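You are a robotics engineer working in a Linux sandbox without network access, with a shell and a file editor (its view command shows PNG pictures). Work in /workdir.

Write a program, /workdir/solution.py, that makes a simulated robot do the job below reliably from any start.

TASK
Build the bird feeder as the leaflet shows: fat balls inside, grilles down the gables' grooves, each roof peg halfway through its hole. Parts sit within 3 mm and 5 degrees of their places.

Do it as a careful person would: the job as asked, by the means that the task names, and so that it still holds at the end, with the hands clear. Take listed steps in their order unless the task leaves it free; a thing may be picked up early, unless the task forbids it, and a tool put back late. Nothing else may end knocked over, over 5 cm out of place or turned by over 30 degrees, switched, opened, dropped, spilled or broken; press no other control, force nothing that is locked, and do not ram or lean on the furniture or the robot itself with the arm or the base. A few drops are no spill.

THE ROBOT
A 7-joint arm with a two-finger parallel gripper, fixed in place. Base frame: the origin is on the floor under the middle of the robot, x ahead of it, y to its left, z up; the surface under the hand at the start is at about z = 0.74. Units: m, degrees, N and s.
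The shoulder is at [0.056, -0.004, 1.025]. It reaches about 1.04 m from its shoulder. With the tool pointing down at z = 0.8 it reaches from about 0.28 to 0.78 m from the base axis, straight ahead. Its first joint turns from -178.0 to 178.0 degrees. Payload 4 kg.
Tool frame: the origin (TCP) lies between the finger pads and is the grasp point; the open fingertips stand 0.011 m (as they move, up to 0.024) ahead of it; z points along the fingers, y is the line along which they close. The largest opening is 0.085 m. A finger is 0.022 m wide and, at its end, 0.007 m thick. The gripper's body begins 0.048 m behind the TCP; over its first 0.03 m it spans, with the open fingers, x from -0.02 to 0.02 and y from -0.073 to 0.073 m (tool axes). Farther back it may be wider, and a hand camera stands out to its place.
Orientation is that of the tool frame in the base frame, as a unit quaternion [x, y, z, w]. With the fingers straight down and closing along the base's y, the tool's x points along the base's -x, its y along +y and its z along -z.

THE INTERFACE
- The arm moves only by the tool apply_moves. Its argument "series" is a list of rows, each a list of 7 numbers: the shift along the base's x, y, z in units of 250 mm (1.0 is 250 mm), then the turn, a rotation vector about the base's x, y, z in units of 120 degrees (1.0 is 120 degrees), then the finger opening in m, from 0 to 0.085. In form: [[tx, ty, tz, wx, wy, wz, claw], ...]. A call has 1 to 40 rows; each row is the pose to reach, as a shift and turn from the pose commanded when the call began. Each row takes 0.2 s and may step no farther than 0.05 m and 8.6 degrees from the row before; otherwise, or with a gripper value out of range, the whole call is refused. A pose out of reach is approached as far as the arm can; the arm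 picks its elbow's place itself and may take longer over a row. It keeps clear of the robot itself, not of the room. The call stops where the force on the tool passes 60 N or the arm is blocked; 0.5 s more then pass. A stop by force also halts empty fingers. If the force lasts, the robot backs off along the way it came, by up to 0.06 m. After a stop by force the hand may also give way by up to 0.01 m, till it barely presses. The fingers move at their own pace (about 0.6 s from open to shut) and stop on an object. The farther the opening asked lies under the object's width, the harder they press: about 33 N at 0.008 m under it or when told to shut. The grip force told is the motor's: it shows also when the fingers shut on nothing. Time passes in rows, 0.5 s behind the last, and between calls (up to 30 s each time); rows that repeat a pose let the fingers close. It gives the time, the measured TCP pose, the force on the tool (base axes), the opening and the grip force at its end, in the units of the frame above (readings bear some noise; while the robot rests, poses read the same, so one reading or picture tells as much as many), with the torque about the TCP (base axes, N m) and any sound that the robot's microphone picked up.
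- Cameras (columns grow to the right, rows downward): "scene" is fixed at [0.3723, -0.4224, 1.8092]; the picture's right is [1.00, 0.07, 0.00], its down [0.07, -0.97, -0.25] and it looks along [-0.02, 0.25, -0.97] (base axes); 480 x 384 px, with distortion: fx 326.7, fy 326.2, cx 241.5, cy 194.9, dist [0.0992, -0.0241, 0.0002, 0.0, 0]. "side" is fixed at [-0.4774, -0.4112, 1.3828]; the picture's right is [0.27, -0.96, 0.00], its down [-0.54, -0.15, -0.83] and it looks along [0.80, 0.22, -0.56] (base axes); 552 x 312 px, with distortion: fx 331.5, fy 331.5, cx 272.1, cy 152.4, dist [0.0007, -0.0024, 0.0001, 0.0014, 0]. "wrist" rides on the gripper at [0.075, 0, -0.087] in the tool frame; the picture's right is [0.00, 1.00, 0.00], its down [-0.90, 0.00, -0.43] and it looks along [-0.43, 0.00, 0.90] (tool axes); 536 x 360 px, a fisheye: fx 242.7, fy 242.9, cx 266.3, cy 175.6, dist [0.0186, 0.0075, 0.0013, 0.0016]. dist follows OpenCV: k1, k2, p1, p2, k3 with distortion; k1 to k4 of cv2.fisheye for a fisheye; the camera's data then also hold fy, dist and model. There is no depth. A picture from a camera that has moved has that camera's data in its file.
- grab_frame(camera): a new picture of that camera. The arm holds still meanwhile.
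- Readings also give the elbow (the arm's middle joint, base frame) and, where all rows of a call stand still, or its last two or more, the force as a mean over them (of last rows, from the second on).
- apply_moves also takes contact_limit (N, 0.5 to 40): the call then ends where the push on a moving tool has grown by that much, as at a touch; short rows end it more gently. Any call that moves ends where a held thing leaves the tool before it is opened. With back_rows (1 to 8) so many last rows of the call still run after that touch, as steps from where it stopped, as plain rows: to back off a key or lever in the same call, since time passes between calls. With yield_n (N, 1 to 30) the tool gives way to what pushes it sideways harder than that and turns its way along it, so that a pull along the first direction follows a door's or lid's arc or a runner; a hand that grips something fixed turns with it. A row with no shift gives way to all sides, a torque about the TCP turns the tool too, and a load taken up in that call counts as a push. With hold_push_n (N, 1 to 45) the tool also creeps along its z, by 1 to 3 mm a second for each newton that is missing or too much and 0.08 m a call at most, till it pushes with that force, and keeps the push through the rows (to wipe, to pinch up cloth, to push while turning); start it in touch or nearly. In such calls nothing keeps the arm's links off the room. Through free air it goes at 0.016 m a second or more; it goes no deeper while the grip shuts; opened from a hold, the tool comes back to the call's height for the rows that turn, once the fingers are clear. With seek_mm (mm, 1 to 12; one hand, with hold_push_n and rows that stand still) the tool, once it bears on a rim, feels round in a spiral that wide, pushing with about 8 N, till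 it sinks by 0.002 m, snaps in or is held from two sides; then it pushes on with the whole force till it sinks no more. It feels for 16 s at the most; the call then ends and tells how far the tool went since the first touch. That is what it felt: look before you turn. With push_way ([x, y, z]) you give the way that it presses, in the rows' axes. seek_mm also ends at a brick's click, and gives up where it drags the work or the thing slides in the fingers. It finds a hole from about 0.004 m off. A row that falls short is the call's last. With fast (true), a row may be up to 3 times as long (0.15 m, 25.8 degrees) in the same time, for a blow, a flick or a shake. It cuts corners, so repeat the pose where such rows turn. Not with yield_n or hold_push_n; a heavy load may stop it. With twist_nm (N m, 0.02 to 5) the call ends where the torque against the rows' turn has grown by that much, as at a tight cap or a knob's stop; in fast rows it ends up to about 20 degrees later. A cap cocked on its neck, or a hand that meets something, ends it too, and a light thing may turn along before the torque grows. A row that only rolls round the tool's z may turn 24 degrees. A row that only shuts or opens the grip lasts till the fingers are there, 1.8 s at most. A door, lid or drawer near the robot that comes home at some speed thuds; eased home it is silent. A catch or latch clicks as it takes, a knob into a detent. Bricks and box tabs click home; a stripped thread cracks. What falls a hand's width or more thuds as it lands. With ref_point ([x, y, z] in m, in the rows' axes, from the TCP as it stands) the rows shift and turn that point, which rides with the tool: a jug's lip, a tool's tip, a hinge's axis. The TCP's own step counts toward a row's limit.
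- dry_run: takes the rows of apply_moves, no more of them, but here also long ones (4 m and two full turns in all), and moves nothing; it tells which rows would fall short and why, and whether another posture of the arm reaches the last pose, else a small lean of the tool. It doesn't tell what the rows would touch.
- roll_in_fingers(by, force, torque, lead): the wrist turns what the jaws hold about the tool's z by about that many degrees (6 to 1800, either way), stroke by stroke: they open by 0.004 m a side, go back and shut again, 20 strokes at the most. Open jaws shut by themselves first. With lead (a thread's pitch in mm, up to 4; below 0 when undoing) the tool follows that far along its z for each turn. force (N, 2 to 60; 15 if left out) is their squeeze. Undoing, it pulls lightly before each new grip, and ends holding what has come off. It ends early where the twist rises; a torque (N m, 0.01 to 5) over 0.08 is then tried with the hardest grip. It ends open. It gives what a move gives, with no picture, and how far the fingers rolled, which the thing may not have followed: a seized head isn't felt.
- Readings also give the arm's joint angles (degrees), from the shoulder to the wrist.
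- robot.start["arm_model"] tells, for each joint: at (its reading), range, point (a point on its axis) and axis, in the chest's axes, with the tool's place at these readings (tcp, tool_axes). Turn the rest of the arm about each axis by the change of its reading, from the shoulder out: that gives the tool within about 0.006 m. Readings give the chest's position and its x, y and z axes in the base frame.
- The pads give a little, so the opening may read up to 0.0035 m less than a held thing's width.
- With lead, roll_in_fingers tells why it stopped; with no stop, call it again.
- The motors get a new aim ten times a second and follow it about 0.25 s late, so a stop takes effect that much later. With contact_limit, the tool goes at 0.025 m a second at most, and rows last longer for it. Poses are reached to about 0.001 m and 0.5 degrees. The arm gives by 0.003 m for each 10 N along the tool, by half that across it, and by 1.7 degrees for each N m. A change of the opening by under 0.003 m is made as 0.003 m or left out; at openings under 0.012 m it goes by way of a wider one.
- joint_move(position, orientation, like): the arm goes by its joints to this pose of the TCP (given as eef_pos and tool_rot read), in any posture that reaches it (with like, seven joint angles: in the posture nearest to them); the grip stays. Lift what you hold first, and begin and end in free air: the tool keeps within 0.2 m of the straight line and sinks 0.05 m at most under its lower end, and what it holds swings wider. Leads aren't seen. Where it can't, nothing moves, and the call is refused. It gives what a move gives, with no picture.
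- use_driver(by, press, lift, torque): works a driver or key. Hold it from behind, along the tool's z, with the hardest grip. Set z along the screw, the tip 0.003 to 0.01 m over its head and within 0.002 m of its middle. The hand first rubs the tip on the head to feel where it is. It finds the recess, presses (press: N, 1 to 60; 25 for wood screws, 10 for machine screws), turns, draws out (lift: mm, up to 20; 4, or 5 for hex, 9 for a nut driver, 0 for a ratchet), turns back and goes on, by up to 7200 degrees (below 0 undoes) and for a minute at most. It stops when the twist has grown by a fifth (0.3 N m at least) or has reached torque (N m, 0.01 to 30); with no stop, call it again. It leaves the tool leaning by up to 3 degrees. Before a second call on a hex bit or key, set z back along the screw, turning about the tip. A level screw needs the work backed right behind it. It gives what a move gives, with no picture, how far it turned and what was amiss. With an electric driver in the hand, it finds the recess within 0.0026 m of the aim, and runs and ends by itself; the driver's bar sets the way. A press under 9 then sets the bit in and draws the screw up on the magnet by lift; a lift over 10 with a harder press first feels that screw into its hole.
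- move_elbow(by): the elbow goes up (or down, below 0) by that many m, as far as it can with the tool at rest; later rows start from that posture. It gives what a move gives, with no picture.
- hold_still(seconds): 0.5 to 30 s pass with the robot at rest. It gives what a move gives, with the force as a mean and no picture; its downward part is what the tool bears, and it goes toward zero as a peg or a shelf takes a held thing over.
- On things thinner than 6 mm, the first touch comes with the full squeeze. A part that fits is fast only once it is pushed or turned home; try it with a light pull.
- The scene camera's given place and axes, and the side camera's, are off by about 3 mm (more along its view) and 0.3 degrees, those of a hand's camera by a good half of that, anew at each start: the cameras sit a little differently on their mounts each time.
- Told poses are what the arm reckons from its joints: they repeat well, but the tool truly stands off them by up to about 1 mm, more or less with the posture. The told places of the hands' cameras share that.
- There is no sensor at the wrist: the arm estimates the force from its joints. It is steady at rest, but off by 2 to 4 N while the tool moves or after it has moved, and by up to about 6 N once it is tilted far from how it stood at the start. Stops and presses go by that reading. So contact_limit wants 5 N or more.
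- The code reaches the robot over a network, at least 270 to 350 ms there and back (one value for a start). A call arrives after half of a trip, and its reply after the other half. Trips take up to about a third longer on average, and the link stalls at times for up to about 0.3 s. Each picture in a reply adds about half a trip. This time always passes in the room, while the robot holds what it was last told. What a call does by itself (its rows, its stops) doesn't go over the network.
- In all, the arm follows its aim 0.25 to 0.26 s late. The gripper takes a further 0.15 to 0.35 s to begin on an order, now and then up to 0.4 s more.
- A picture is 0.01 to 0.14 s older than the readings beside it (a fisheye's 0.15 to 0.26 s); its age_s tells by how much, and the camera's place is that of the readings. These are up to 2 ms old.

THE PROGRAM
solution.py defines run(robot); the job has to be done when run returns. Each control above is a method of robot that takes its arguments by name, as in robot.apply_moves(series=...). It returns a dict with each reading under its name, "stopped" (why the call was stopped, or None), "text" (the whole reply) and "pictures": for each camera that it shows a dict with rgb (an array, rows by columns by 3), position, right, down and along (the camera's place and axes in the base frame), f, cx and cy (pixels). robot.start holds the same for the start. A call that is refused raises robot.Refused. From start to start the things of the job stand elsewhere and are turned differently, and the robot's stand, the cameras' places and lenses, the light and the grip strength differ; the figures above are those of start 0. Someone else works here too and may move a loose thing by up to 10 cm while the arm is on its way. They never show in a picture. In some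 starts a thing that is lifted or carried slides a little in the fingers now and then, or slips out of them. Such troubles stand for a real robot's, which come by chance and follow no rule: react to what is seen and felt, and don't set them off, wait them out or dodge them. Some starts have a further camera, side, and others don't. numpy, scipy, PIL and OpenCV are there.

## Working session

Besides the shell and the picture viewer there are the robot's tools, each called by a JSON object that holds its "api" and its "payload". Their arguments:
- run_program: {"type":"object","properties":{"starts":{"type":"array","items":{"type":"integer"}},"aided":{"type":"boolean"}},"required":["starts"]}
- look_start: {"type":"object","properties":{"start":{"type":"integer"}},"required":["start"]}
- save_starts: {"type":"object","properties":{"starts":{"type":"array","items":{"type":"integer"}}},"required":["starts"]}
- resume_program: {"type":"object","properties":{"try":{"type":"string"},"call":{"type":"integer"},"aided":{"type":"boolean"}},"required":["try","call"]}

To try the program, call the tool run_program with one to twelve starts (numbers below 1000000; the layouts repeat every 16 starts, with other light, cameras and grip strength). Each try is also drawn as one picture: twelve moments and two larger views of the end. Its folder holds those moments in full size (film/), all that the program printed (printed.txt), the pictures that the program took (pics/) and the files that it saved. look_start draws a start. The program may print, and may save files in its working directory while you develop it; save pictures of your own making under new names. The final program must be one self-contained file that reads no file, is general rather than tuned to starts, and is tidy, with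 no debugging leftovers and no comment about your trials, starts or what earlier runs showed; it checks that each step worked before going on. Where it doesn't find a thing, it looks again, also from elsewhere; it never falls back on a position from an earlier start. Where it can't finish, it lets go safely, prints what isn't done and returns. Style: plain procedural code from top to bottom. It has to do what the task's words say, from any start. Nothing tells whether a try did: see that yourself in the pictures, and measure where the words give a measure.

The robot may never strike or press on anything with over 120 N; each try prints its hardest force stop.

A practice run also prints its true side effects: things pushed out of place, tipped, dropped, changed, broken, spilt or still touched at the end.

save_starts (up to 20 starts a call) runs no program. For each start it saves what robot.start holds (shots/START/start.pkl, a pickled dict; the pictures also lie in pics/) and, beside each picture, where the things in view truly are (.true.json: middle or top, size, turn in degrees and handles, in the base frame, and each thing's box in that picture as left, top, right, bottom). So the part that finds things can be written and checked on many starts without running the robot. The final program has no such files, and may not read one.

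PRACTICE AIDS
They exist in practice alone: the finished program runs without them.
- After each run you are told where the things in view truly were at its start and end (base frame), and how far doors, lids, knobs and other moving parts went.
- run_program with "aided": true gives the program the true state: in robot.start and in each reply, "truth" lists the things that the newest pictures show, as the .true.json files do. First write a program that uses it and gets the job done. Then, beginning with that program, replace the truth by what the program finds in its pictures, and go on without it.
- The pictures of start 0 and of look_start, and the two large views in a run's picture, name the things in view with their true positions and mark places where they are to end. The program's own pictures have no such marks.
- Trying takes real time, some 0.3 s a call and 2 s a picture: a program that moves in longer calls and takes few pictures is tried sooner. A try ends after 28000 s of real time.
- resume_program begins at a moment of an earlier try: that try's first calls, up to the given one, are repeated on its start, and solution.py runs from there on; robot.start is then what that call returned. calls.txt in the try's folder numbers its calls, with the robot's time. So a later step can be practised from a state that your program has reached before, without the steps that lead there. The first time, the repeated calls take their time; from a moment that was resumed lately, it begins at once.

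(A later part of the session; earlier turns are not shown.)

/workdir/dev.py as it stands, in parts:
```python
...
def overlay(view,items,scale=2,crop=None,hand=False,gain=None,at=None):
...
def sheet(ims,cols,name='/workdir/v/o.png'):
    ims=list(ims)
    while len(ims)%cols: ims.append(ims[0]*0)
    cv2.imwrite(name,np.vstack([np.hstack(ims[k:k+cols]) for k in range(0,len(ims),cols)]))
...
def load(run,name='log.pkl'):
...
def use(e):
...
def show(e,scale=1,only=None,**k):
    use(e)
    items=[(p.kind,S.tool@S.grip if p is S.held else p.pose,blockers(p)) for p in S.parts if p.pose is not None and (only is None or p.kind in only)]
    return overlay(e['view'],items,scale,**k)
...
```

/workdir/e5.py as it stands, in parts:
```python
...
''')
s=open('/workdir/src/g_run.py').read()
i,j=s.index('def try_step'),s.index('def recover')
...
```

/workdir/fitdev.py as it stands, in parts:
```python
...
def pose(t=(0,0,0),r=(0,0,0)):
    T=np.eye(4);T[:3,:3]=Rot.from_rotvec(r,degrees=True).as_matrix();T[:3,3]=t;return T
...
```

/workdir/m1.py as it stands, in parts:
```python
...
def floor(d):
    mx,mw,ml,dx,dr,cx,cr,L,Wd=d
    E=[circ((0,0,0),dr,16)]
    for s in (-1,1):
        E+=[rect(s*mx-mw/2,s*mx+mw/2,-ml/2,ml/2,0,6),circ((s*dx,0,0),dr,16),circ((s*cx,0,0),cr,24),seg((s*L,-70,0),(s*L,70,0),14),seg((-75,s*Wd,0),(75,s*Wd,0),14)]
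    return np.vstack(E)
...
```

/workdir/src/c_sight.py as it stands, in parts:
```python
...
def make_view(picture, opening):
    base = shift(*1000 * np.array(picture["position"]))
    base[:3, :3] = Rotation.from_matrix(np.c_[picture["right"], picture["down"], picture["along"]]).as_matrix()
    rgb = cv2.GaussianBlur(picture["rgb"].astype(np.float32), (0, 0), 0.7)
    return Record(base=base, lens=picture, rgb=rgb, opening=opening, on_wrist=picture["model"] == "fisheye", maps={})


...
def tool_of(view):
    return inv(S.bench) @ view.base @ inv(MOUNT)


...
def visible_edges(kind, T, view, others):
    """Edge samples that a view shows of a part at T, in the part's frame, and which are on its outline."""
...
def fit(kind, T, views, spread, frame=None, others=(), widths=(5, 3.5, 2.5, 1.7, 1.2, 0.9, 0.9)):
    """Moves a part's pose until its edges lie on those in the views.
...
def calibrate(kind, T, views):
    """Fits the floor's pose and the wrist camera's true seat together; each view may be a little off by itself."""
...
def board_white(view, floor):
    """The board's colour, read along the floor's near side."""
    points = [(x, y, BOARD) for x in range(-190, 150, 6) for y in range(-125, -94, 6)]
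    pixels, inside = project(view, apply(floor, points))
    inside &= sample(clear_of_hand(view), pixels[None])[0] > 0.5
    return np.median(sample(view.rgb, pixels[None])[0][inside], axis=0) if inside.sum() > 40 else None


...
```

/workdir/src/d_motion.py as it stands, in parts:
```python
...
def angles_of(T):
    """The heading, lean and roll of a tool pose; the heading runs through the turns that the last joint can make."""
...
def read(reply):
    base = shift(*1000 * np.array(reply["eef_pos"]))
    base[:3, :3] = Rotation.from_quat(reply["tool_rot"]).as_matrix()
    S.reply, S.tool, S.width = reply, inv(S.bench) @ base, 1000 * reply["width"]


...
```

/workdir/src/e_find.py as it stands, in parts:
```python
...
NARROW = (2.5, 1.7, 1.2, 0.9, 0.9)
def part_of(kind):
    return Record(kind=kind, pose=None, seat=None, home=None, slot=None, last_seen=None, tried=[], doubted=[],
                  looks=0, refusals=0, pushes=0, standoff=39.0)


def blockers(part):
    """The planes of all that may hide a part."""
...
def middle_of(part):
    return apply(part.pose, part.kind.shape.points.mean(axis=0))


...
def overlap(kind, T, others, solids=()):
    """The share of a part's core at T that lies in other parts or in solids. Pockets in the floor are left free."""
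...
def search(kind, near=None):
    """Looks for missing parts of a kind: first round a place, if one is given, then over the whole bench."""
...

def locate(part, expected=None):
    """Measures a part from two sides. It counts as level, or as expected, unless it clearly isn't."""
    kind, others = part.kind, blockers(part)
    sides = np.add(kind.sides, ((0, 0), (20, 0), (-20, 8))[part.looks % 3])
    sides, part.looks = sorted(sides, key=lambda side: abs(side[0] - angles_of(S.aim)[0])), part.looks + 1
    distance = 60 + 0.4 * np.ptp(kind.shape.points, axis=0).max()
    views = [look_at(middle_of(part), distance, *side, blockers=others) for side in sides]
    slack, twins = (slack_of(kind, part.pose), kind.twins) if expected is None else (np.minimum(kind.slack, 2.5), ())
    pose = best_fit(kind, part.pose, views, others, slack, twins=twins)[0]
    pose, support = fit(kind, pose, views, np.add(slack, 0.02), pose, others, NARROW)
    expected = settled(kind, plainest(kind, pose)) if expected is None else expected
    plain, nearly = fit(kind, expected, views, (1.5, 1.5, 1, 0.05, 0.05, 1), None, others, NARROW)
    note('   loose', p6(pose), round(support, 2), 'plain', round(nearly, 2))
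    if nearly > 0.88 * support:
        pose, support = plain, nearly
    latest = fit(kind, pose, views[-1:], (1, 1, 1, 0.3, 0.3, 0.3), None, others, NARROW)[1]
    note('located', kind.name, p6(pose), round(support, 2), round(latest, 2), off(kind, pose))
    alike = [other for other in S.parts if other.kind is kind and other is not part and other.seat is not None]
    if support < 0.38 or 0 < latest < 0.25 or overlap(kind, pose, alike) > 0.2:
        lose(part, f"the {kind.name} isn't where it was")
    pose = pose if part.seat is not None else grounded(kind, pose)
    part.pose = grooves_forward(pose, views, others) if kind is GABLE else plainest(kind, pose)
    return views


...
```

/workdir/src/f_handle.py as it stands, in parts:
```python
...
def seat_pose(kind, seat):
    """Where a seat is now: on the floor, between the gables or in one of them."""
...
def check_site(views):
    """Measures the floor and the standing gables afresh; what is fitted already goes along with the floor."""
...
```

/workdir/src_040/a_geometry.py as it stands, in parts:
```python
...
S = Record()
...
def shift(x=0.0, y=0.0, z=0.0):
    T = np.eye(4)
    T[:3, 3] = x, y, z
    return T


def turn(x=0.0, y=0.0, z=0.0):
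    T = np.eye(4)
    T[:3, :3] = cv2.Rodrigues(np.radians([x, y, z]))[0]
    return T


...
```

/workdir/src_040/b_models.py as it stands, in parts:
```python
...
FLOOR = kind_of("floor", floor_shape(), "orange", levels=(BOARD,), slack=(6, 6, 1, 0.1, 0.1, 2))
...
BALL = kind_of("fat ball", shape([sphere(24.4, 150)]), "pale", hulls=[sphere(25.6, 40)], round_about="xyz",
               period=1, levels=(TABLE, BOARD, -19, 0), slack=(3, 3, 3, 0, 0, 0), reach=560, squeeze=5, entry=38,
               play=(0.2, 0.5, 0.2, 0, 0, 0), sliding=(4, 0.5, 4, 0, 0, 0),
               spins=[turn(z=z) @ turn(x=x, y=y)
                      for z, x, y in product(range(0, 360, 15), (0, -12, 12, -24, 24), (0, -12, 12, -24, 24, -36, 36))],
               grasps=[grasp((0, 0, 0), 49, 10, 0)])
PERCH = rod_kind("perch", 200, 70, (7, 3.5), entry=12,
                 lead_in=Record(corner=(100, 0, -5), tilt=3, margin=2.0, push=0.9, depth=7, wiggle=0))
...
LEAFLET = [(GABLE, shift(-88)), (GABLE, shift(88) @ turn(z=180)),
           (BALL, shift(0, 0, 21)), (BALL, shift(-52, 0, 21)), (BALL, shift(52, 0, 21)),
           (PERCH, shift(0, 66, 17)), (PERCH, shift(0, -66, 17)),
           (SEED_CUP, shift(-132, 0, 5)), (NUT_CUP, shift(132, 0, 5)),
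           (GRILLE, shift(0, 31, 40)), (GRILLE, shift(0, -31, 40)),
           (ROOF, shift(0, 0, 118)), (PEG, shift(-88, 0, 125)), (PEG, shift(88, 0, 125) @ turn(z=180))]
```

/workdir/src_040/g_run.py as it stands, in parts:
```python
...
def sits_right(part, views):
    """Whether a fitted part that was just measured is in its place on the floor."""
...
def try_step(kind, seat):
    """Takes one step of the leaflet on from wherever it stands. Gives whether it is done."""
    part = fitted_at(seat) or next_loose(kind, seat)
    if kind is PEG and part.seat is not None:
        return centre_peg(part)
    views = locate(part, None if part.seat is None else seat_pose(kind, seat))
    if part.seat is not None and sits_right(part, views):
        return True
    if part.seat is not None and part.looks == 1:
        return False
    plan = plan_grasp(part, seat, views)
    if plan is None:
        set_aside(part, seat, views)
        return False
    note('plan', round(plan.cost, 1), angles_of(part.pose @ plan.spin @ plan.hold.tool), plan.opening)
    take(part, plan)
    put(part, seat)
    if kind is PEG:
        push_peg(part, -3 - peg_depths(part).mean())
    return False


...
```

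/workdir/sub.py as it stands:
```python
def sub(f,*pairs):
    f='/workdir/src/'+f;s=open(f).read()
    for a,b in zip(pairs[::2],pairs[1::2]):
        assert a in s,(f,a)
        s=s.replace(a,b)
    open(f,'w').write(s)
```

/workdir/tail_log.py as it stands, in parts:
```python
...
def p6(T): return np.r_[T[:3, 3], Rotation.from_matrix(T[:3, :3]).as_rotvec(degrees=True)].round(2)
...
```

```bash
cd /workdir && sed -n 260,440p src/c_sight.py | grep -n "def best_fit" -A22; sed -n 125,196p src/b_models.py; cat > t_5007.py <<'E'
exec(open('dev.py').read())
d='runs/043_start5007'
F=sorted(glob.glob(d+'/pics/*_wrist.json'))
def pic(k,width=85):
    p=json.load(open(F[k]));p['rgb']=cv2.imread(F[k][:-4]+'png')[...,::-1].copy();return make_view(p,width)
S.bench=shift(432,-255,776)@turn(z=-135);S.mount_error=np.eye(4)
S.floor,S.held,S.racks,S.unexplored,S.searches=part_of(FLOOR),None,[],[],0
S.parts=[S.floor]+[part_of(k) for k,_ in LEAFLET]
V=[pic(k) for k in range(1,14)]
S.white=board_white(V[0],np.eye(4))
S.floor.pose=S.floor_measured=calibrate(FLOOR,np.eye(4),V)
print(p6(S.floor.pose),p6(S.mount_error))
for p,(k,seat) in list(zip(S.parts[1:],LEAFLET))[:6]: p.seat=seat;p.pose=S.floor.pose@seat
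q=S.parts[7]
for k in range(116,121):
    v=pic(k,10);T=tool_of(v);print(k,p6(T)[:3],angles_of(T));check_site([v]);print('   floor',p6(S.floor.pose))
q.seat=LEAFLET[6][1];q.pose=S.floor.pose@q.seat
for ks in ((121,122),(123,124)):
    views=[pic(k,17) for k in ks];it=iter(views)
    look_at=lambda *a,**k: next(it)
    S.aim=tool_of(views[0]);print([angles_of(tool_of(v)) for v in views])
    views=locate(q,seat_pose(PERCH,q.seat));print(p6(inv(S.floor.pose)@q.pose))
    print(sits_right(q,views),p6(inv(S.floor.pose)@q.pose))
    for e in (-1,1):
      for dy,dz in ((0,0),(7,12),(-7,12),(0,12)):
        G=S.floor.pose@q.seat@shift(0,dy/2,dz/2)@turn(0,-e*dz/200*57.3,e*dy/200*57.3)
        P,s=fit(PERCH,G,views,(1.5,0.7,0.7,0.05,0.4,0.4),None,blockers(q),NARROW);print('      hyp',e,dy,dz,round(s,2),p6(inv(S.floor.pose)@P))
E
python t_5007.py
```

```text
164:def best_fit(kind, T, views, others, slack, frame=None, tries=8, twins=()):
165-    """The best of many fits begun around T. slack is how far it may be off, in the axes of frame or its own."""
166-    random, best = np.random.default_rng(1), (T, -1.0)
167-    for round_ in range(2):
168-        centre = best[0]
169-        own = centre if frame is None else frame
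170-        steps = [np.zeros(6)] + list(random.normal(size=(tries - 1, 6)) * slack / (1 + round_))
171-        starts = [own @ shift(*step[:3]) @ turn(*step[3:]) @ inv(own) @ centre for step in steps]
172-        for start in starts + [centre @ twin for twin in twins]:
173-            pose, support = fit(kind, start, views, np.add(slack, 0.02), start if frame is None else frame, others)
174-            support *= cup_agreement(kind, pose, views, others) if kind.filling else 1
175-            support *= rail_agreement(pose, views, others) if kind is GRILLE else 1
176-            if support > best[1]:
177-                best = pose, support
178-    return best
179-
    hull = np.vstack([ring((x, 0, 0), 5.2, Y, Z, 8) for x in (-length / 2, length / 2)])
    rolls = product((0, 180), (0, -4, 4, -8, 8, -12, 12, -17, 17, -24, 24, -34, 34))
    return kind_of(name, rod_shape(length), "pale", hulls=[hull], round_about="x", levels=(TABLE, BOARD, -14, 0),
                   slack=(4, 2, 2, 0, 1, 3), spins=[turn(x=x) @ turn(z=z) for z, x in rolls],
                   rack=[box(x - 3, x + 3, -15, 15, -15, -2) for x in (-rail, rail)],
                   grasps=[grasp((0, 0, 0), 10, depth, lean, 8 * k) for k, depth in enumerate(depths)
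                           for lean in (0, -12, 12, -22, 22)],
                   regrasps=[grasp((x * length, 0, 0), 10, corner_depth(3.2, lean), lean, 60 * abs(x) + abs(lean))
                             for x in (-0.4, -0.2, 0, 0.2, 0.4) for lean in (0, -15, 15)]
                   + [grasp((0, y, 0), length, 3.2, 0, 30, side=turn(z=90)) for y in (0, -8, 8) if length < 80],
                   **more)


def cup_kind(name, colour, filling):
    hull = np.vstack([ring((0, 0, z), 20.4, count=12) for z in (-15, 15)])
    return kind_of(name, cup_shape(), colour, hulls=[hull], filling=filling, round_about="z", period=1,
                   rests=tipped((0, 35, 90)), slack=(4, 4, 3, 15, 15, 0),
                   twins=[turn(x=180)] + [turn(*a * way) for a in (45, 95) for way in ring((0, 0, 0), 1, count=6)],
                   spins=[turn(z=z) for z in range(0, 360, 12)], entry=5, short=5, play=(0.1, 0.3, 0.1, 0.1, 0.1, 0.1),
                   grasps=[grasp((0, 0, z), 40, 10, lean, z) for z in (5, 9)
                           for lean in (0, -25, -38, -52, -60, 25, 40, 56)],
                   regrasps=pinches(cup_shape(), 40, np.eye(4), [(0, 0, 0)], (9, 4))[::2]
                   + [grasp((0, 0, 0), 30, 8, 0, 30, side=turn(x=90))],
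                   stands=tipped((0, 180)) + tipped((90,), yaws=(180, 270, 0, 90)))


FLOOR = kind_of("floor", floor_shape(), "orange", levels=(BOARD,), slack=(6, 6, 1, 0.1, 0.1, 2))
GABLE = kind_of("gable", gable_shape(), "green", levels=(BOARD,), slack=(6, 8, 2, 1, 1, 6), spins=[np.eye(4)],
                stands=tipped((0,), yaws=(0, 90)) + tipped((90,), (0, 90, 180, 270), (0, 180, 270)),
                regrasps=pinches(gable_shape(), 24, np.eye(4), [(0, 0, 124)], (6, 3))
                + pinches(gable_shape(), 40, np.eye(4), [(0, 0, -13)], (6, 3), 25)
                + pinches(gable_shape(), 16, turn(z=90), [(0, 0, 128), *product([0], (-32, 32), (30, 60, 85))],
                          (12,), 20),
                rack=[box(-30, 30, -36, 36, -18, 0)], entry=17, tip=-17 * Z, sides=((180, 15), (360, 0)),
                grasps=[grasp((0, 0, 128), 24, 13, lean, 0, heading) for heading in (0, 180)
                        for lean in (0, -15, 15, 24, 32, 40)]
                + [grasp((0, 0, 121), 24, corner_depth(6.5, 90 - abs(lean)), lean, 20, heading) for heading in (0, 180)
                   for lean in (-90, -75, -58, -46, -34, 34, 46, 58, 75, 90)]
                + [grasp((0, 28 * side, 82), 16, 12, -side * way * lean, 25, 90 * way)
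                   for side, way, lean in product((-1, 1), (-1, 1), (20, 34, 46, 58))])
BALL = kind_of("fat ball", shape([sphere(24.4, 150)]), "pale", hulls=[sphere(25.6, 40)], round_about="xyz",
               period=1, levels=(TABLE, BOARD, -19, 0), slack=(3, 3, 3, 0, 0, 0), reach=560, squeeze=5, entry=38,
               play=(0.2, 0.5, 0.2, 0, 0, 0), sliding=(4, 0.5, 4, 0, 0, 0),
               spins=[turn(z=z) @ turn(x=x, y=y)
                      for z, x, y in product(range(0, 360, 15), (0, -12, 12, -24, 24), (0, -12, 12, -24, 24, -36, 36))],
               grasps=[grasp((0, 0, 0), 49, 10, 0)])
PERCH = rod_kind("perch", 200, 70, (7, 3.5), entry=12,
                 lead_in=Record(corner=(100, 0, -5), tilt=3, margin=2.0, push=0.9, depth=7, wiggle=0))
PEG = rod_kind("roof peg", 56, 18, (4.5, 3.2), entry=15, short=21, tip=28 * X, sides=((200, 15), (290, 5)),
               play=(0.7, 0.5, 0.15, 0.1, 0.2, 0.3), sliding=(3, 0.5, 0.15, 0.1, 0.2, 0.3), pecks=3 * PECKS[:10])
SEED_CUP = cup_kind("sunflower seed cup", "red", "dark")
NUT_CUP = cup_kind("peanut cup", "yellow", "nutty")
GRILLE = kind_of("grille", grille_shape(), "grey", levels=(BOARD,), slack=(14, 4, 1, 1, 1, 2), entry=110, tip=-40 * Z,
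                 twins=[shift(13.82 * k) for k in (-4, -3, -2, -1, 1, 2, 3, 4)]
                 + [shift(z=13) @ turn(y=y) for y in (-10, 10)],
                 spins=[np.eye(4), turn(x=180), turn(y=180), turn(z=180)],
                 rack=[box(x - 13, x + 13, -11, 11, -40, -14) for x in (-80, 80)],
                 in_rack=[np.eye(4)] + [shift(80) @ turn(z=yaw) @ shift(x, 19.5, -13.7) @ turn(x=64)
                                        for yaw in (0, 90, 180, 270) for x in (-30, 30)], stands=[],
                 sides=((180, 15), (270, 25)), play=(0, 0.7, 0, 0.25, 0, 0.3), sliding=None, pecks=PECKS[:7],
                 lead_in=Record(corner=(-84, 0, -40), tilt=8, margin=7.5, push=1.5, depth=20, wiggle=1.6),
                 grasps=[grasp((28, 0, 36), 4, 22, lean) for lean in (0, 10)],
                 regrasps=[grasp((x, 0, 36), 4, 10, lean, 10 + abs(x) / 2) for x in range(-50, 51, 25)
                           for lean in (0, -22, 22, -45, 45)]
                 + [grasp((x, 0, 0), 80, corner_depth(2.5, lean), lean, 20 + abs(x) + abs(lean), side=turn(x=90))
                    for x in (-20, 0, 20) for lean in (0, -18, 18, -32, 32)])
ROOF = kind_of("roof", roof_shape(), "red", levels=(BOARD,), slack=(8, 8, 2, 2, 2, 5), entry=33,
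               pecks=[(0.35 * k, 0) for k in (0, 2, -2, 4, -4, 1, -1, 3, -3)],
               grasps=[grasp((0, 0, 9), 17, 7 - abs(lean) / 5, lean) for lean in (0, -12, 12)], stands=[],
               regrasps=[grasp((0, 0, 9), 17, corner_depth(7, lean), lean, 20) for lean in (-40, -25, 25, 40)])

LEAFLET = [(GABLE, shift(-88)), (GABLE, shift(88) @ turn(z=180)),
[ 0.34 -0.56 -0.26  0.06 -0.01 -0.14] [-0.07  0.58  2.26 -0.03  0.17 -0.06]
116 [ -1.41 -67.86  69.31] [179.87   0.2   -0.05]
site [ 0.07 -0.22  0.03  0.01 -0.   -0.19] 0.45 73
   gable [0. 0. 0. 0. 0. 0.] 0.0
   gable [-0.21  0.02 -0.1   0.01  0.08  0.29] 0.24
   floor [ 0.41 -0.78 -0.23  0.07 -0.01 -0.33]
117 [ -5.55 -67.07  54.19] [179.63  -7.07  -0.42]
site [-0.04 -0.6  -0.08  0.    0.    0.13] 0.56 62
   gable [0. 0. 0. 0. 0. 0.] 0.0
   gable [-0.12  0.19  0.13  0.    0.07  0.33] 0.14
   floor [ 0.3  -1.16 -0.34  0.06 -0.01 -0.01]
118 [ -5.42 -66.09  37.47] [179.53 -11.59  -0.64]
   gable [0. 0. 0. 0. 0. 0.] 0.0
   gable [-0.23  0.08  0.01  0.    0.01  0.37] 0.15
   floor [ 0.3  -1.16 -0.34  0.06 -0.01 -0.01]
119 [ -3.56 -66.56  51.98] [179.56 -25.1   -0.38]
site [ 0.19 -0.43 -0.11  0.01  0.01 -0.04] 0.57 76
   gable [0. 0. 0. 0. 0. 0.] 0.0
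   gable [-0.37  0.12  0.16  0.   -0.    0.45] 0.32
   floor [ 0.53 -0.98 -0.37  0.07  0.   -0.18]
120 [-13.62 -67.37  50.78] [179.44 -21.79   1.54]
site [-3.44 -1.43 -0.16  0.    0.   -0.62] 0.54 69
   gable [0. 0. 0. 0. 0. 0.] 0.0
   gable [-0.84  0.46  0.   -0.   -0.04  0.35] 0.26
   floor [-3.1  -1.99 -0.42  0.06 -0.01 -0.77]
[array([180.25,  15.62,   1.33]), array([300.08,   5.63,   1.12])]
   loose [-13.92 -65.62  22.66   0.04  -3.34   0.  ] 0.62 plain 0.52
located perch [-13.92 -65.62  22.66   0.04  -3.34   0.  ] 0.62 0.55 
[ -9.97 -63.75  23.15  -0.04  -3.33   0.77]
site [ 0.92 -2.26 -0.03 -0.   -0.   -0.76] 0.34 272
   site again [-11.65  -2.46  -0.35   0.06  -0.03  -1.76] 0.63
   gable [ 0.06  0.44  0.26  0.   -0.01  0.05] 0.54
   gable [ 0.17  0.69  0.4  -0.01  0.05  0.19] 0.49
FITTED perch 7.3 3.8 
False [ -0.51 -62.6   23.41  -0.07  -3.3    1.91]
      hyp -1 0 0 0.57 [  0.04 -63.34  18.3   -0.    -0.01   1.24]
      hyp -1 7 12 0.42 [  0.67 -62.72  23.1   -0.07   3.58   0.24]
      hyp -1 -7 12 0.16 [ -0.09 -66.13  22.28  -0.02   3.57   2.55]
      hyp -1 0 12 0.46 [  0.83 -62.81  22.85  -0.02   3.17   0.93]
      hyp 1 0 0 0.57 [  0.04 -63.34  18.3   -0.    -0.01   1.24]
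      hyp 1 7 12 0.69 [ -0.54 -62.63  23.35  -0.    -3.32   1.95]
      hyp 1 -7 12 0.14 [  1.31 -68.01  22.85  -0.01  -3.48  -2.28]
      hyp 1 0 12 0.65 [ -0.19 -62.79  23.15   0.03  -3.23   1.58]
[array([319.9 ,   5.64,   1.09]), array([200.14,  15.85,   1.11])]
   loose [-11.05 -66.53  18.8   -0.02  -2.91   0.05] 0.74 plain 0.74
located perch [-13.5  -67.01  15.75   0.12  -0.03  -0.47] 0.74 0.8 
[ -0.05 -63.99  16.5   -0.12   0.     1.43]
site [-0.44 -0.05  0.12  0.    0.   -0.02] 0.64 275
   gable [ 0.02  0.45  0.43 -0.01 -0.03  0.09] 0.55
   gable [ 0.54  0.63  0.2  -0.01  0.07  0.13] 0.58
FITTED perch 2.2 1.5 
True [  0.41 -63.93  16.38  -0.13  -0.     1.46]
      hyp -1 0 0 0.74 [  0.02 -63.95  16.48  -0.01   0.27   1.31]
      hyp -1 7 12 0.51 [  0.1  -62.77  22.76  -0.09   3.82   0.37]
      hyp -1 -7 12 0.24 [ -0.46 -65.49  22.3   -0.02   3.58   2.74]
      hyp -1 0 12 0.58 [  2.95 -63.08  21.59  -0.02   3.23   0.82]
      hyp 1 0 0 0.74 [  0.02 -63.95  16.48  -0.01   0.27   1.31]
      hyp 1 7 12 0.72 [  0.11 -62.83  22.81  -0.    -3.32   2.04]
      hyp 1 -7 12 0.16 [  1.25 -67.63  22.69  -0.    -3.46  -2.13]
      hyp 1 0 12 0.71 [  0.16 -62.99  22.47   0.04  -3.13   1.77]
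```

```bash
cd /workdir && sed -n 1,12p t_5007.py > t_5007b.py && cat >> t_5007b.py <<'E'
for p,(k,seat) in list(zip(S.parts[1:],LEAFLET))[:4]: p.seat=seat;p.pose=S.floor.pose@seat
q=S.parts[5];ims=[]
for ks in ((67,68),(79,80),(85,86),(97,98),(103,104)):
    q.seat=LEAFLET[4][1];q.pose=S.floor.pose@q.seat
    views=[pic(k,56) for k in ks];it=iter(views)
    look_at=lambda *a,**k: next(it)
    S.aim=tool_of(views[0]);print(ks,[angles_of(tool_of(v)) for v in views])
    ims+=[overlay(v,[(BALL,q.pose,blockers(q))],3,(300,300)) for v in views]
    print([ (len(visible_edges(BALL,q.pose,v,blockers(q))[0]), round(fit(BALL,q.pose,[v],(1,1,1,.1,.1,.1),None,blockers(q),NARROW)[1],2)) for v in views])
    try:
        views=locate(q,seat_pose(BALL,q.seat));print(sits_right(q,views),p6(inv(S.floor.pose)@q.pose))
    except Trouble as e: print(e)
sheet(ims,6)
E
python t_5007b.py; grep -n "def look_at" -A28 src/d_motion.py; for s in 5004 5005 5006 5007 5008 5009 5010 5011 5012 5013 5014 5015; do echo -n "$s:$(ls runs/043_start$s/pics/*png | wc -l) "; done
```

```text
[ 0.34 -0.56 -0.26  0.06 -0.01 -0.14] [-0.07  0.58  2.26 -0.03  0.17 -0.06]
(67, 68) [array([154.72,   3.11, -11.78]), array([299.7 ,  -6.95, -11.77])]
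[(89, np.float64(0.37)), (88, np.float64(0.37))]
   loose [52.37  0.22 19.85  0.06 -0.01 -0.14] 0.38 plain 0.38
located fat ball [52.46  0.15 20.22  0.06 -0.01 -0.16] 0.38 0.37 
the fat ball isn't where it was
(79, 80) [array([344.54,  16.79, -12.17]), array([199.77,   3.07,  12.04])]
[(89, np.float64(0.47)), (84, np.float64(0.38))]
   loose [52.45 -0.47 21.11  0.06 -0.01 -0.14] 0.43 plain 0.43
located fat ball [52.44 -0.5  21.03  0.06 -0.01 -0.2 ] 0.43 0.38 
site [ 0.11  0.04 -0.02 -0.01  0.01 -0.02] 0.66 256
   gable [-0.31  0.15  0.08 -0.   -0.02 -0.11] 0.7
   gable [-0.18  0.14  0.14  0.   -0.01  0.25] 0.54
FITTED fat ball 0.4 0.0 
True [51.98  0.19 21.31 -0.05  0.    0.17]
(85, 86) [array([154.81,   3.08, -11.94]), array([299.57,  -6.98, -11.86])]
[(89, np.float64(0.33)), (88, np.float64(0.36))]
   loose [52.21  0.05 20.12  0.05 -0.   -0.17] 0.34 plain 0.34
located fat ball [52.28  0.01 20.39  0.05 -0.   -0.18] 0.34 0.36 
the fat ball isn't where it was
(97, 98) [array([344.87,  16.89, -12.11]), array([199.63,   3.07,  12.03])]
[(89, np.float64(0.52)), (89, np.float64(0.4))]
   loose [52.25 -0.15 20.97  0.05 -0.   -0.17] 0.47 plain 0.47
located fat ball [52.24 -0.18 20.93  0.05 -0.   -0.11] 0.47 0.4 
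site [ 0.02  0.2   0.01 -0.01  0.01 -0.04] 0.67 256
   gable [-0.39  0.28  0.07 -0.   -0.02 -0.14] 0.71
   gable [-0.41  0.24  0.25 -0.01  0.01  0.11] 0.57
FITTED fat ball 0.4 0.0 
True [51.88  0.36 21.17 -0.05  0.    0.18]
(103, 104) [array([154.84,   3.24, -11.92]), array([299.62,  -7.13, -12.2 ])]
[(89, np.float64(0.37)), (88, np.float64(0.38))]
   loose [52.2  -0.18 20.96  0.05 -0.   -0.18] 0.38 plain 0.39
located fat ball [52.19 -0.17 20.96  0.05 -0.   -0.23] 0.39 0.38 
site [ 0.01  0.01  0.05  0.    0.   -0.02] 0.77 321
   gable [-0.26  0.51 -0.02 -0.    0.03  0.11] 0.67
   gable [-0.08  0.12 -0.05  0.01  0.02  0.26] 0.63
FITTED fat ball 0.6 0.0 
True [51.85  0.55 21.15 -0.06  0.01  0.17]
172:def look_at(point, distance, heading=270, lean=0, roll=0, blockers=()):
173-    """A wrist picture of a point, from about so far beyond the fingers, as near that way as the arm can stand."""
174-    obstacles, solids = surroundings(), carried_solids()
175-    changes = product((0, 40, 90), (0, -25, 25, -50, 50), (0, -12, 12, -25, 25, -38, 38), (0, -12, 12, -25, 25))
176-    changes = sorted(changes, key=lambda c: norm(np.multiply(c, (0.4, 0.6, 1, 1))))
177-    stands = [shift(*point) @ facing(*np.add((heading, lean, roll), change)) @ shift(-35, 0, -distance - farther)
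178-              for farther, *change in changes]
179-    poses = (T for screens, T in product((list(blockers), []), stands)
180-             if posture(T) and not hidden(np.array([point]), (T @ MOUNT)[:3, 3], screens, 2)[0]
181-             and clearance(T, solids, obstacles) > 16)
182-    for T in islice(poses, 8):
183-        if any(routes(risen(S.aim, obstacles), T, obstacles)):
184-            travel(T)
185-            if abs(S.reply["joint angles"][2]) > 25:
186-                before = S.reply["joint angles"][:3]
187-                read(S.robot.move_elbow(by=0.2))
188-                note('   elbow', before, S.reply["joint angles"][:3], difference(S.aim, S.tool), S.reply['text'][:60].replace('\n', ' '))
189-            return look()
190-    raise Trouble("no place to look from")
5004:142 5005:152 5006:144 5007:210 5008:150 5009:144 5010:146 5011:144 5012:145 5013:149 5014:142 5015:153 
```

View /workdir/v/o.png

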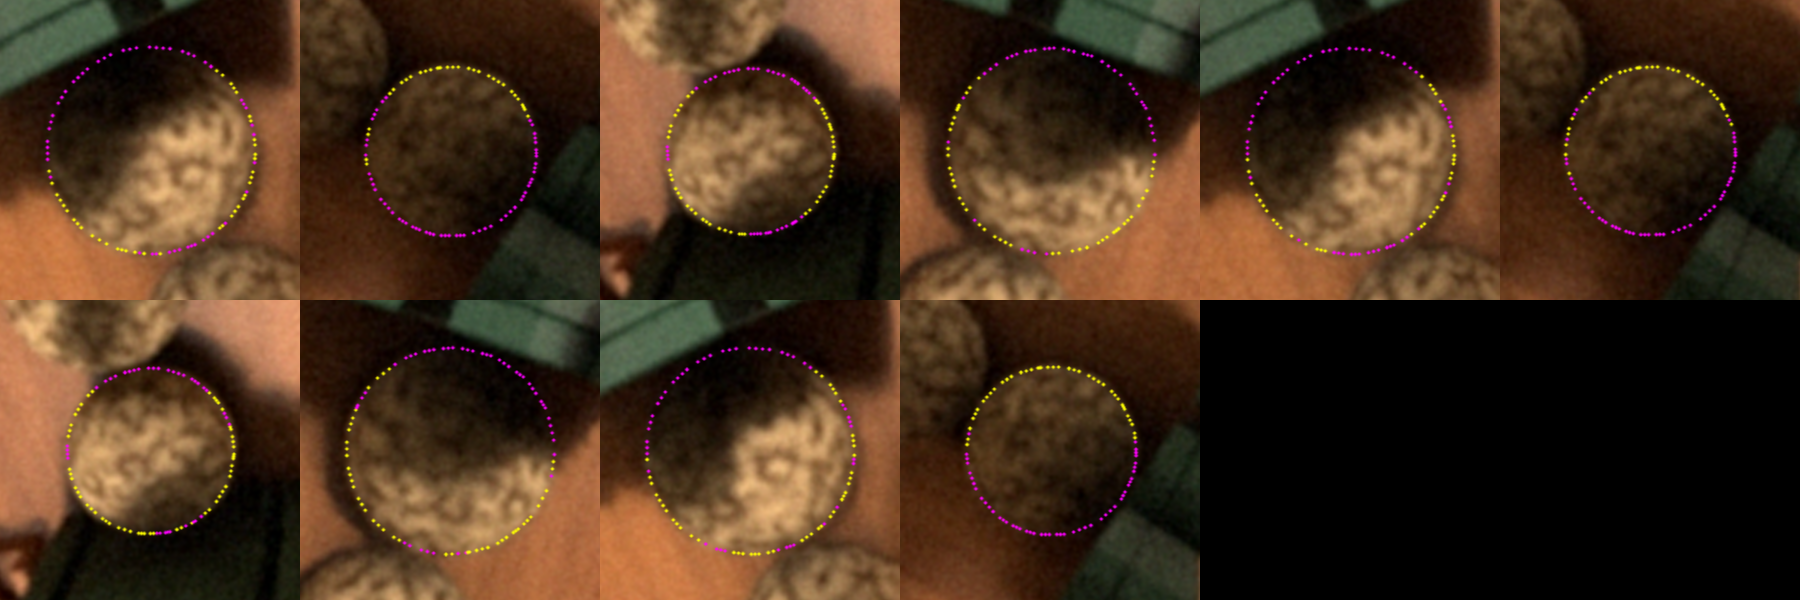

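```bash
cd /workdir && cp -r src src_043 && PYTHONPATH=. python - <<'E'
from sub import sub
sub('src/e_find.py','''def locate(part, expected=None):
    """Measures a part from two sides. It counts as level, or as expected, unless it clearly isn't."""''',
'''def locate(part, expected=None, earlier=()):
    """Measures a part from two sides and in any earlier views. It counts as level, or as expected, unless it clearly
    isn't. A seated ball lies in the gables' shade, so less of its outline has to show."""''',
'''    views = [look_at(middle_of(part), distance, *side, blockers=others) for side in sides]''',
'''    views = list(earlier) + [look_at(middle_of(part), distance, *side, blockers=others) for side in sides]''',
'''    if support < 0.38 or 0 < latest < 0.25 or overlap(kind, pose, alike) > 0.2:''',
'''    needed = 0.28 if kind is BALL and part.seat is not None else 0.38
    if support < needed or 0 < latest < 0.66 * needed or overlap(kind, pose, alike) > 0.2:''')
sub('src/g_run.py','''    if part.seat is not None and part.looks == 1:
        return False
''','''    if part.seat is not None and sits_right(part, locate(part, seat_pose(kind, seat), views)):
        return True
''')
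E
sed -n 1,12p t_5007.py > t_5007c.py && cat >> t_5007c.py <<'E'
for p,(k,seat) in list(zip(S.parts[1:],LEAFLET))[:3]: p.seat=seat;p.pose=S.floor.pose@seat
print('empty seats')
for n,ks in ((4,(51,52)),(5,(51,52)),(5,(59,60)),(5,(60,64))):
    q=S.parts[n];q.seat=LEAFLET[n-1][1];q.pose=S.floor.pose@q.seat
    views=[pic(k,56) for k in ks];it=iter(views);look_at=lambda *a,**k: next(it);S.aim=tool_of(views[0])
    try: locate(q,seat_pose(BALL,q.seat));print('FOUND')
    except Trouble as e: print(e)
    if n==5: S.parts[4].seat=LEAFLET[3][1];S.parts[4].pose=S.floor.pose@LEAFLET[3][1]
for p,(k,seat) in list(zip(S.parts[1:],LEAFLET))[:6]: p.seat=seat;p.pose=S.floor.pose@seat
q=S.parts[7];check_site([pic(120,10)]);q.seat=LEAFLET[6][1];q.pose=S.floor.pose@q.seat;views=()
for ks in ((121,122),(123,124)):
    it=iter([pic(k,17) for k in ks])
    look_at=lambda *a,**k: next(it)
    views=locate(q,seat_pose(PERCH,q.seat),views)
    print(sits_right(q,views),p6(inv(S.floor.pose)@q.pose))
E
python t_5007c.py; python - <<'E'
import glob,re
n=0
for f in sorted(glob.glob('/workdir/runs/0[234]*/log.txt')):
    L=[l.strip() for l in open(f) if 'FITTED' in l or 'gripped' in l or 'splay' in l or 'TROUBLE' in l]
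    for i,l in enumerate(L):
        m=re.search(r'FITTED (\D+) ([\d.]+) ([\d.]+)',l)
        if m and 'peg' not in m[1] and (float(m[2])>=2.7 or float(m[3])>=4.5):
            print(f.split('/')[3],l[:110],'=>',L[i+1][:110] if i+1<len(L) else '')
E
```

```text
[ 0.34 -0.56 -0.26  0.06 -0.01 -0.14] [-0.07  0.58  2.26 -0.03  0.17 -0.06]
empty seats
   loose [-55.14  -5.88  17.84   0.06  -0.01  -0.14] 0.03 plain 0.03
located fat ball [-55.14  -5.88  17.84   0.06  -0.01  -0.14] 0.03 0.03 
the fat ball isn't where it was
   loose [43.68 -4.98 20.82  0.06 -0.01 -0.14] 0.05 plain 0.02
located fat ball [43.68 -4.98 20.82  0.06 -0.01 -0.14] 0.05 0.04 
the fat ball isn't where it was
   loose [46.29 -7.67 22.45  0.06 -0.01 -0.14] 0.04 plain 0.03
located fat ball [46.29 -7.67 22.45  0.06 -0.01 -0.14] 0.04 0.03 
the fat ball isn't where it was
   loose [45.53 -8.67 23.98  0.06 -0.01 -0.14] 0.07 plain 0.03
located fat ball [45.53 -8.67 23.98  0.06 -0.01 -0.14] 0.07 0.09 
the fat ball isn't where it was
site [-3.44 -1.43 -0.16  0.    0.   -0.62] 0.54 69
   gable [0. 0. 0. 0. 0. 0.] 0.0
   gable [-0.84  0.46  0.   -0.   -0.04  0.35] 0.26
022_start323 [365/103] FITTED grille 3.2 0.0 TRUE [2.4 -32.3 40.] yaw -180 tilt 0 floor [3.7 -1.2 0.] => [369/105] FITTED grille 0.5 0.1 TRUE [2.4 -32.3 40.] yaw -180 tilt 0 floor [3.7 -1.2 0.]
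028_start827 [134/37] FITTED perch 2.9 0.0 TRUE [0.8 66.4 17.] yaw -0 tilt 0 floor [1.4 0.4 0.] => [138/39] FITTED perch 0.4 0.0 TRUE [0.8 66.4 17.] yaw -0 tilt 0 floor [1.4 0.4 0.]
033_start2010 [333/94] FITTED grille 3.6 2.1 => [337/96] FITTED grille 1.0 0.1Traceback (most recent call last):
  File "<stdin>", line 2, in <module>
  File "/workdir/sub.py", line 2, in sub
    f='/workdir/src/'+f;s=open(f).read()
                          ~~~~^^^
FileNotFoundError: [Errno 2] No such file or directory: '/workdir/src/src/e_find.py'
Traceback (most recent call last):
  File "/workdir/t_5007c.py", line 26, in <module>
    views=locate(q,seat_pose(PERCH,q.seat),views)
TypeError: locate() takes from 1 to 2 positional arguments but 3 were given
```

```bash
cd /workdir && PYTHONPATH=. python - <<'E'
from sub import sub
sub('e_find.py','''def locate(part, expected=None):
    """Measures a part from two sides. It counts as level, or as expected, unless it clearly isn't."""''',
'''def locate(part, expected=None, earlier=()):
    """Measures a part from two sides and in any earlier views. It counts as level, or as expected, unless it clearly
    isn't. A seated ball lies in the gables' shade, so less of its outline has to show."""''',
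'''    views = [look_at(middle_of(part), distance, *side, blockers=others) for side in sides]''',
'''    views = list(earlier) + [look_at(middle_of(part), distance, *side, blockers=others) for side in sides]''',
'''    if support < 0.38 or 0 < latest < 0.25 or overlap(kind, pose, alike) > 0.2:''',
'''    needed = 0.24 if kind is BALL and part.seat is not None else 0.38
    if support < needed or 0 < latest < 0.66 * needed or overlap(kind, pose, alike) > 0.2:''')
sub('g_run.py','''    if part.seat is not None and part.looks == 1:
        return False
''','''    if part.seat is not None and sits_right(part, locate(part, seat_pose(kind, seat), views)):
        return True
''')
E
python t_5007c.py | tail -16
cat > t_second.py <<'E'
exec(open('dev.py').read())
import re
for run,name,a,b in (('028_start827','perch',37,39),('033_start2010','grille',94,96),('022_start323','grille',103,105)):
    try: L=[e for e in load(run) if 'view' in e]
    except Exception as x: print(run,x);continue
    print('=====',run,len(L))
    E=L[a-2:b];use(E[0]);S.floor_measured=S.floor.pose
    q=[p for p in S.parts if p.kind.name==name and p.seat is not None][-1]
    cands=[p for p in S.parts if p.kind.name==name and p.seat is not None]
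    views=();it=iter([e['view'] for e in E]);look_at=lambda *a,**k: next(it)
    for q in cands:
        use(E[0]);S.floor_measured=S.floor.pose;q=[p for p in S.parts if p.seat is not None and np.allclose(p.seat,q.seat)][0]
        views=();it=iter([e['view'] for e in E])
        try:
            for _ in range(2):
                views=locate(q,seat_pose(q.kind,q.seat),views);print('->',sits_right(q,views))
        except Trouble as x: print(x)
E
python t_second.py | grep -E "=====|FITTED|->|loose|splay|isn"
```

```text
   gable [-0.84  0.46  0.   -0.   -0.04  0.35] 0.26
   loose [-13.92 -65.62  22.66   0.04  -3.34   0.  ] 0.62 plain 0.52
located perch [-13.92 -65.62  22.66   0.04  -3.34   0.  ] 0.62 0.55 
site [ 0.92 -2.26 -0.03 -0.   -0.   -0.76] 0.34 272
   site again [-11.65  -2.46  -0.35   0.06  -0.03  -1.76] 0.63
   gable [ 0.06  0.44  0.26  0.   -0.01  0.05] 0.54
   gable [ 0.17  0.69  0.4  -0.01  0.05  0.19] 0.49
FITTED perch 7.3 3.8 
False [ -0.51 -62.6   23.41  -0.07  -3.3    1.91]
   loose [-13.97 -65.62  23.69   0.    -2.52  -0.04] 0.72 plain 0.64
located perch [-13.3  -66.52  17.68   0.12  -0.04  -0.47] 0.64 0.79 
site [-0.2  -0.04  0.09  0.    0.   -0.03] 0.65 536
   gable [ 0.05  0.43  0.4  -0.01 -0.03  0.08] 0.55
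   gable [ 0.35  0.7   0.28 -0.01  0.06  0.18] 0.53
FITTED perch 2.9 1.5 
False [  0.36 -63.44  18.33  -0.12  -0.     1.46]
===== 028_start827 692
   loose [  2.59  66.75  19.18  -0.25   0.02 179.76] 0.79 plain 0.78
FITTED perch 2.9 0.0 TRUE [ 0.8 66.4 17. ] yaw -0 tilt 0 floor [1.4 0.4 0. ]
-> False
   loose [ 5.97 66.67 19.71 -0.01  0.58 -0.38] 0.81 plain 0.83
FITTED perch 1.4 0.1 TRUE [ 0.8 66.4 17. ] yaw -0 tilt 0 floor [1.4 0.4 0. ]
-> True
===== 033_start2010 141
   loose [  5.84  31.76  40.42   0.72   3.16 179.82] 0.67 plain 0.56
FITTED grille 3.6 2.1 
-> False
   loose [   7.93   34.     43.38   -0.93   -5.45 -179.85] 0.53 plain 0.57
FITTED grille 1.0 0.0 
   splay 0.3 ['', '']
-> True
===== 022_start323 137
   loose [12.14 28.87 45.22  0.57 -1.73  0.58] 0.48 plain 0.49
FITTED grille 1.7 0.5 TRUE [ 2.2 29.9 40. ] yaw 0 tilt 0 floor [ 3.7 -1.2  0. ]
   splay 0.8 ['vs truth [-0.7  0.1  0.2] yaw 179 tilt 0', 'vs truth [-0.3 -0.2  0.1] yaw -180 tilt 0']
-> True
   loose [-12.38  26.96  39.67   1.73   0.18  -0.26] 0.42 plain 0.5
FITTED grille 0.6 0.2 TRUE [ 2.2 29.9 40. ] yaw 0 tilt 0 floor [ 3.7 -1.2  0. ]
   splay 0.6 ['vs truth [-1.3 -0.1  0.1] yaw 179 tilt 0', 'vs truth [-0.1 -0.5  0.1] yaw -180 tilt 0']
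-> True
   loose [ -9.88 -32.19  39.36   1.14   0.32   0.06] 0.63 plain 0.62
FITTED grille 2.0 0.0 TRUE [  2.4 -32.3  40. ] yaw -180 tilt 0 floor [ 3.7 -1.2  0. ]
   splay 0.8 ['vs truth [-0.7  0.1  0.2] yaw 179 tilt 0', 'vs truth [-0.3 -0.3  0.1] yaw -180 tilt 0']
-> True
   loose [ -8.55 -32.71  39.16   0.58   0.24   0.16] 0.58 plain 0.59
FITTED grille 0.5 0.1 TRUE [  2.4 -32.3  40. ] yaw -180 tilt 0 floor [ 3.7 -1.2  0. ]
   splay 0.6 ['vs truth [-1.4 -0.1 -0. ] yaw 179 tilt 0', 'vs truth [-0.1 -0.3  0.1] yaw -180 tilt 0']
-> True
```

```bash
cd /workdir && python - <<'E'
import glob,re,numpy as np,collections
D=collections.defaultdict(list)
for f in sorted(glob.glob('/workdir/runs/0[234]*/log.txt')):
    for l in open(f):
        m=re.search(r'FITTED (\D+) ([\d.]+) ([\d.]+)',l)
        if m: D[m[1]].append((float(m[2]),float(m[3]),f.split('/')[3]))
for k,v in D.items():
    a=np.array([x[:2] for x in v]);print(k,len(a),'dist',np.percentile(a[:,0],[50,90,99,100]).round(1),'angle',np.percentile(a[:,1],[50,90,99,100]).round(1))
    print('    ',sorted(v,key=lambda x:-x[1])[:5])
E
sed -n 1,60p src/b_models.py | grep -n "def floor_shape" -A22; cat tail_slide.py | head -60
```

```text
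roof peg 308 dist [1.3 3.6 4.8 6.1] angle [1.2 2.4 3.1 5.6]
     [(1.8, 5.6, '028_start814'), (1.6, 3.2, '033_start2007'), (3.5, 3.2, '033_start2010'), (0.7, 3.1, '031_start1108'), (1.4, 3.1, '033_start2009')]
perch 259 dist [0.9 1.5 2.2 2.9] angle [0.1 0.2 0.4 0.5]
     [(0.7, 0.5, '022_start323'), (0.6, 0.5, '030_start1001'), (0.9, 0.4, '022_start320'), (0.8, 0.4, '023_start403'), (1.3, 0.4, '023_start405')]
gable 297 dist [0.6 1.  1.2 1.2] angle [0.2 0.3 0.4 0.5]
     [(0.3, 0.5, '022_start327'), (0.7, 0.5, '027_start807'), (0.7, 0.4, '022_start326'), (0.8, 0.4, '024_start520'), (0.8, 0.4, '025_start618')]
fat ball 234 dist [0.8 1.3 1.7 2.1] angle [0. 0. 0. 0.]
     [(0.4, 0.0, '022_start320'), (0.1, 0.0, '022_start320'), (0.9, 0.0, '022_start320'), (0.6, 0.0, '022_start322'), (0.5, 0.0, '022_start322')]
sunflower seed cup 84 dist [0.8 1.2 1.4 1.5] angle [0. 0. 0. 0.]
     [(0.8, 0.0, '022_start320'), (0.6, 0.0, '022_start322'), (0.9, 0.0, '022_start323'), (0.9, 0.0, '022_start324'), (1.0, 0.0, '022_start326')]
peanut cup 83 dist [0.7 1.1 1.3 1.4] angle [0.  0.  0.9 0.9]
     [(1.2, 0.9, '022_start332'), (0.8, 0.9, '030_start1004'), (0.5, 0.8, '025_start611'), (1.4, 0.1, '022_start331'), (0.4, 0.0, '022_start320')]
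grille 229 dist [1.3 1.8 2.5 3.6] angle [0.1 0.4 0.7 2.1]
     [(3.6, 2.1, '033_start2010'), (1.4, 1.8, '022_start335'), (0.8, 0.8, '022_start324'), (1.1, 0.5, '023_start411'), (0.9, 0.5, '026_start704')]
roof 92 dist [0.8 1.4 1.6 1.8] angle [0.1 0.3 0.4 0.4]
     [(0.5, 0.4, '022_start332'), (1.2, 0.4, '023_start403'), (1.2, 0.4, '031_start1108'), (0.9, 0.4, '033_start2011'), (1.1, 0.4, '034_start2021')]
4:def floor_shape():
5-    solids, marks = [box(-160, 160, -80, 80, -24, 0)], []
6-    for sx, sy in product((-1, 1), (-1, 1)):
7-        solids.append(box(86 * sx, 106.6 * sx, 55 * sy, 77 * sy, 0, 24))
8-    for x in (-88, 88):
9-        marks.append(mark(rectangle(x - 8.5, x + 8.5, -20.5, 20.5, 0), Z))
10-    for x, radius in ((-132, 21), (-52, 13), (0, 13), (52, 13), (132, 21)):
11-        marks.append(mark(ring((x, 0, 0), radius, count=16), Z))
12-    return shape(solids, marks)
13-
14-
15-def gable_shape():
16-    """Origin between the shoulders, grooves toward +x."""
17-    body = np.vstack([box(-7.9, 7.9, -44.7, 44.7, 0, 91.9), rectangle(-7.9, 7.9, -12, 12, 109.4)])
18-    crown = np.vstack([box(-7.9, 7.9, -11.7, 11.7, 109.4, 140), rectangle(-7.9, 7.9, -9.7, 9.7, 142)])
19-    marks = [mark(ring((8 * s, 0, 125), 5.4, Y, Z, 12), s * X) for s in (-1, 1)]
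20-    marks += [line((8, y, 0), (8, y, 96), X, X) for y in (-34, -28, 28, 34)]
21-    return shape([body, crown, box(-7.9, 7.9, -19.8, 19.8, -17, 0)], marks)
22-
23-
24-def grille_shape():
25-    frame = np.array([(-76, 2, -32), (76, 2, -32), (76, 2, 32), (-76, 2, 32)], float)
26-    marks = [mark(frame, Y), mark(frame * (1, -1, 1), -Y)]

real_take = take
FAKE = []
def take(part, plan):
    if part.kind is not GRILLE or not FAKE or not any(plan.hold is h for h in GRILLE.grasps):
        return real_take(part, plan)
    dx, dz, a = FAKE.pop()
    P = shift(dx, 0, dz) @ shift(z=11) @ turn(y=a) @ shift(z=-11)
    hold = plan.hold
    plan.hold = Record(tool=hold.tool @ inv(P), width=hold.width, cost=0)
    real_take(part, plan)
    note('FAKE', dx, dz, a, 'true grip', difference(inv(GRILLE.grasps[0].tool), S.grip))
    S.hold, S.grip = hold, inv(P) @ S.grip
    S.grip_taken = S.grip
def real_run(robot):
    S.robot, S.bench, S.mount_error = robot, shift(z=776), np.eye(4)
    S.floor, S.held, S.racks, S.unexplored, S.searches = part_of(FLOOR), None, [], UNEXPLORED, 0
    S.parts = [S.floor] + [part_of(kind) for kind, _ in LEAFLET]
    read(robot.start)
    S.aim, S.opening = S.tool, 85.0
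    rng = np.random.default_rng(int(robot.start['pictures']['wrist']['rgb'].sum()))
    survey()
    cases = [(0, 10, 0), (0, 12, 3), (-7, 4, 0), (6, 6, -4), (0, 0, 8), (3, 9, -6), (0, 5, 0), (-3, 8, 5)]
    cases = [cases[k] for k in rng.permutation(len(cases))]
    for n, step in enumerate((0, 1, 9, 9, 10, 10)):
        kind, seat = LEAFLET[step]
        checkpoint(kind, seat)
        try:
            if kind is GRILLE:
                FAKE[:] = [cases.pop()]
                part = fitted_at(seat)
                if part:
                    views = locate(part, seat_pose(kind, seat))
                    try:
                        take(part, plan_grasp(part, seat, views))
                        put(part, seat)
                    except Trouble as e:
                        note('TROUBLE', e); recover()
            do_step(kind, seat)
        except Exception as e:
            note('FAILED', kind.name, repr(e) if isinstance(e, Trouble) else traceback.format_exc())
            break
    clear_away()
```

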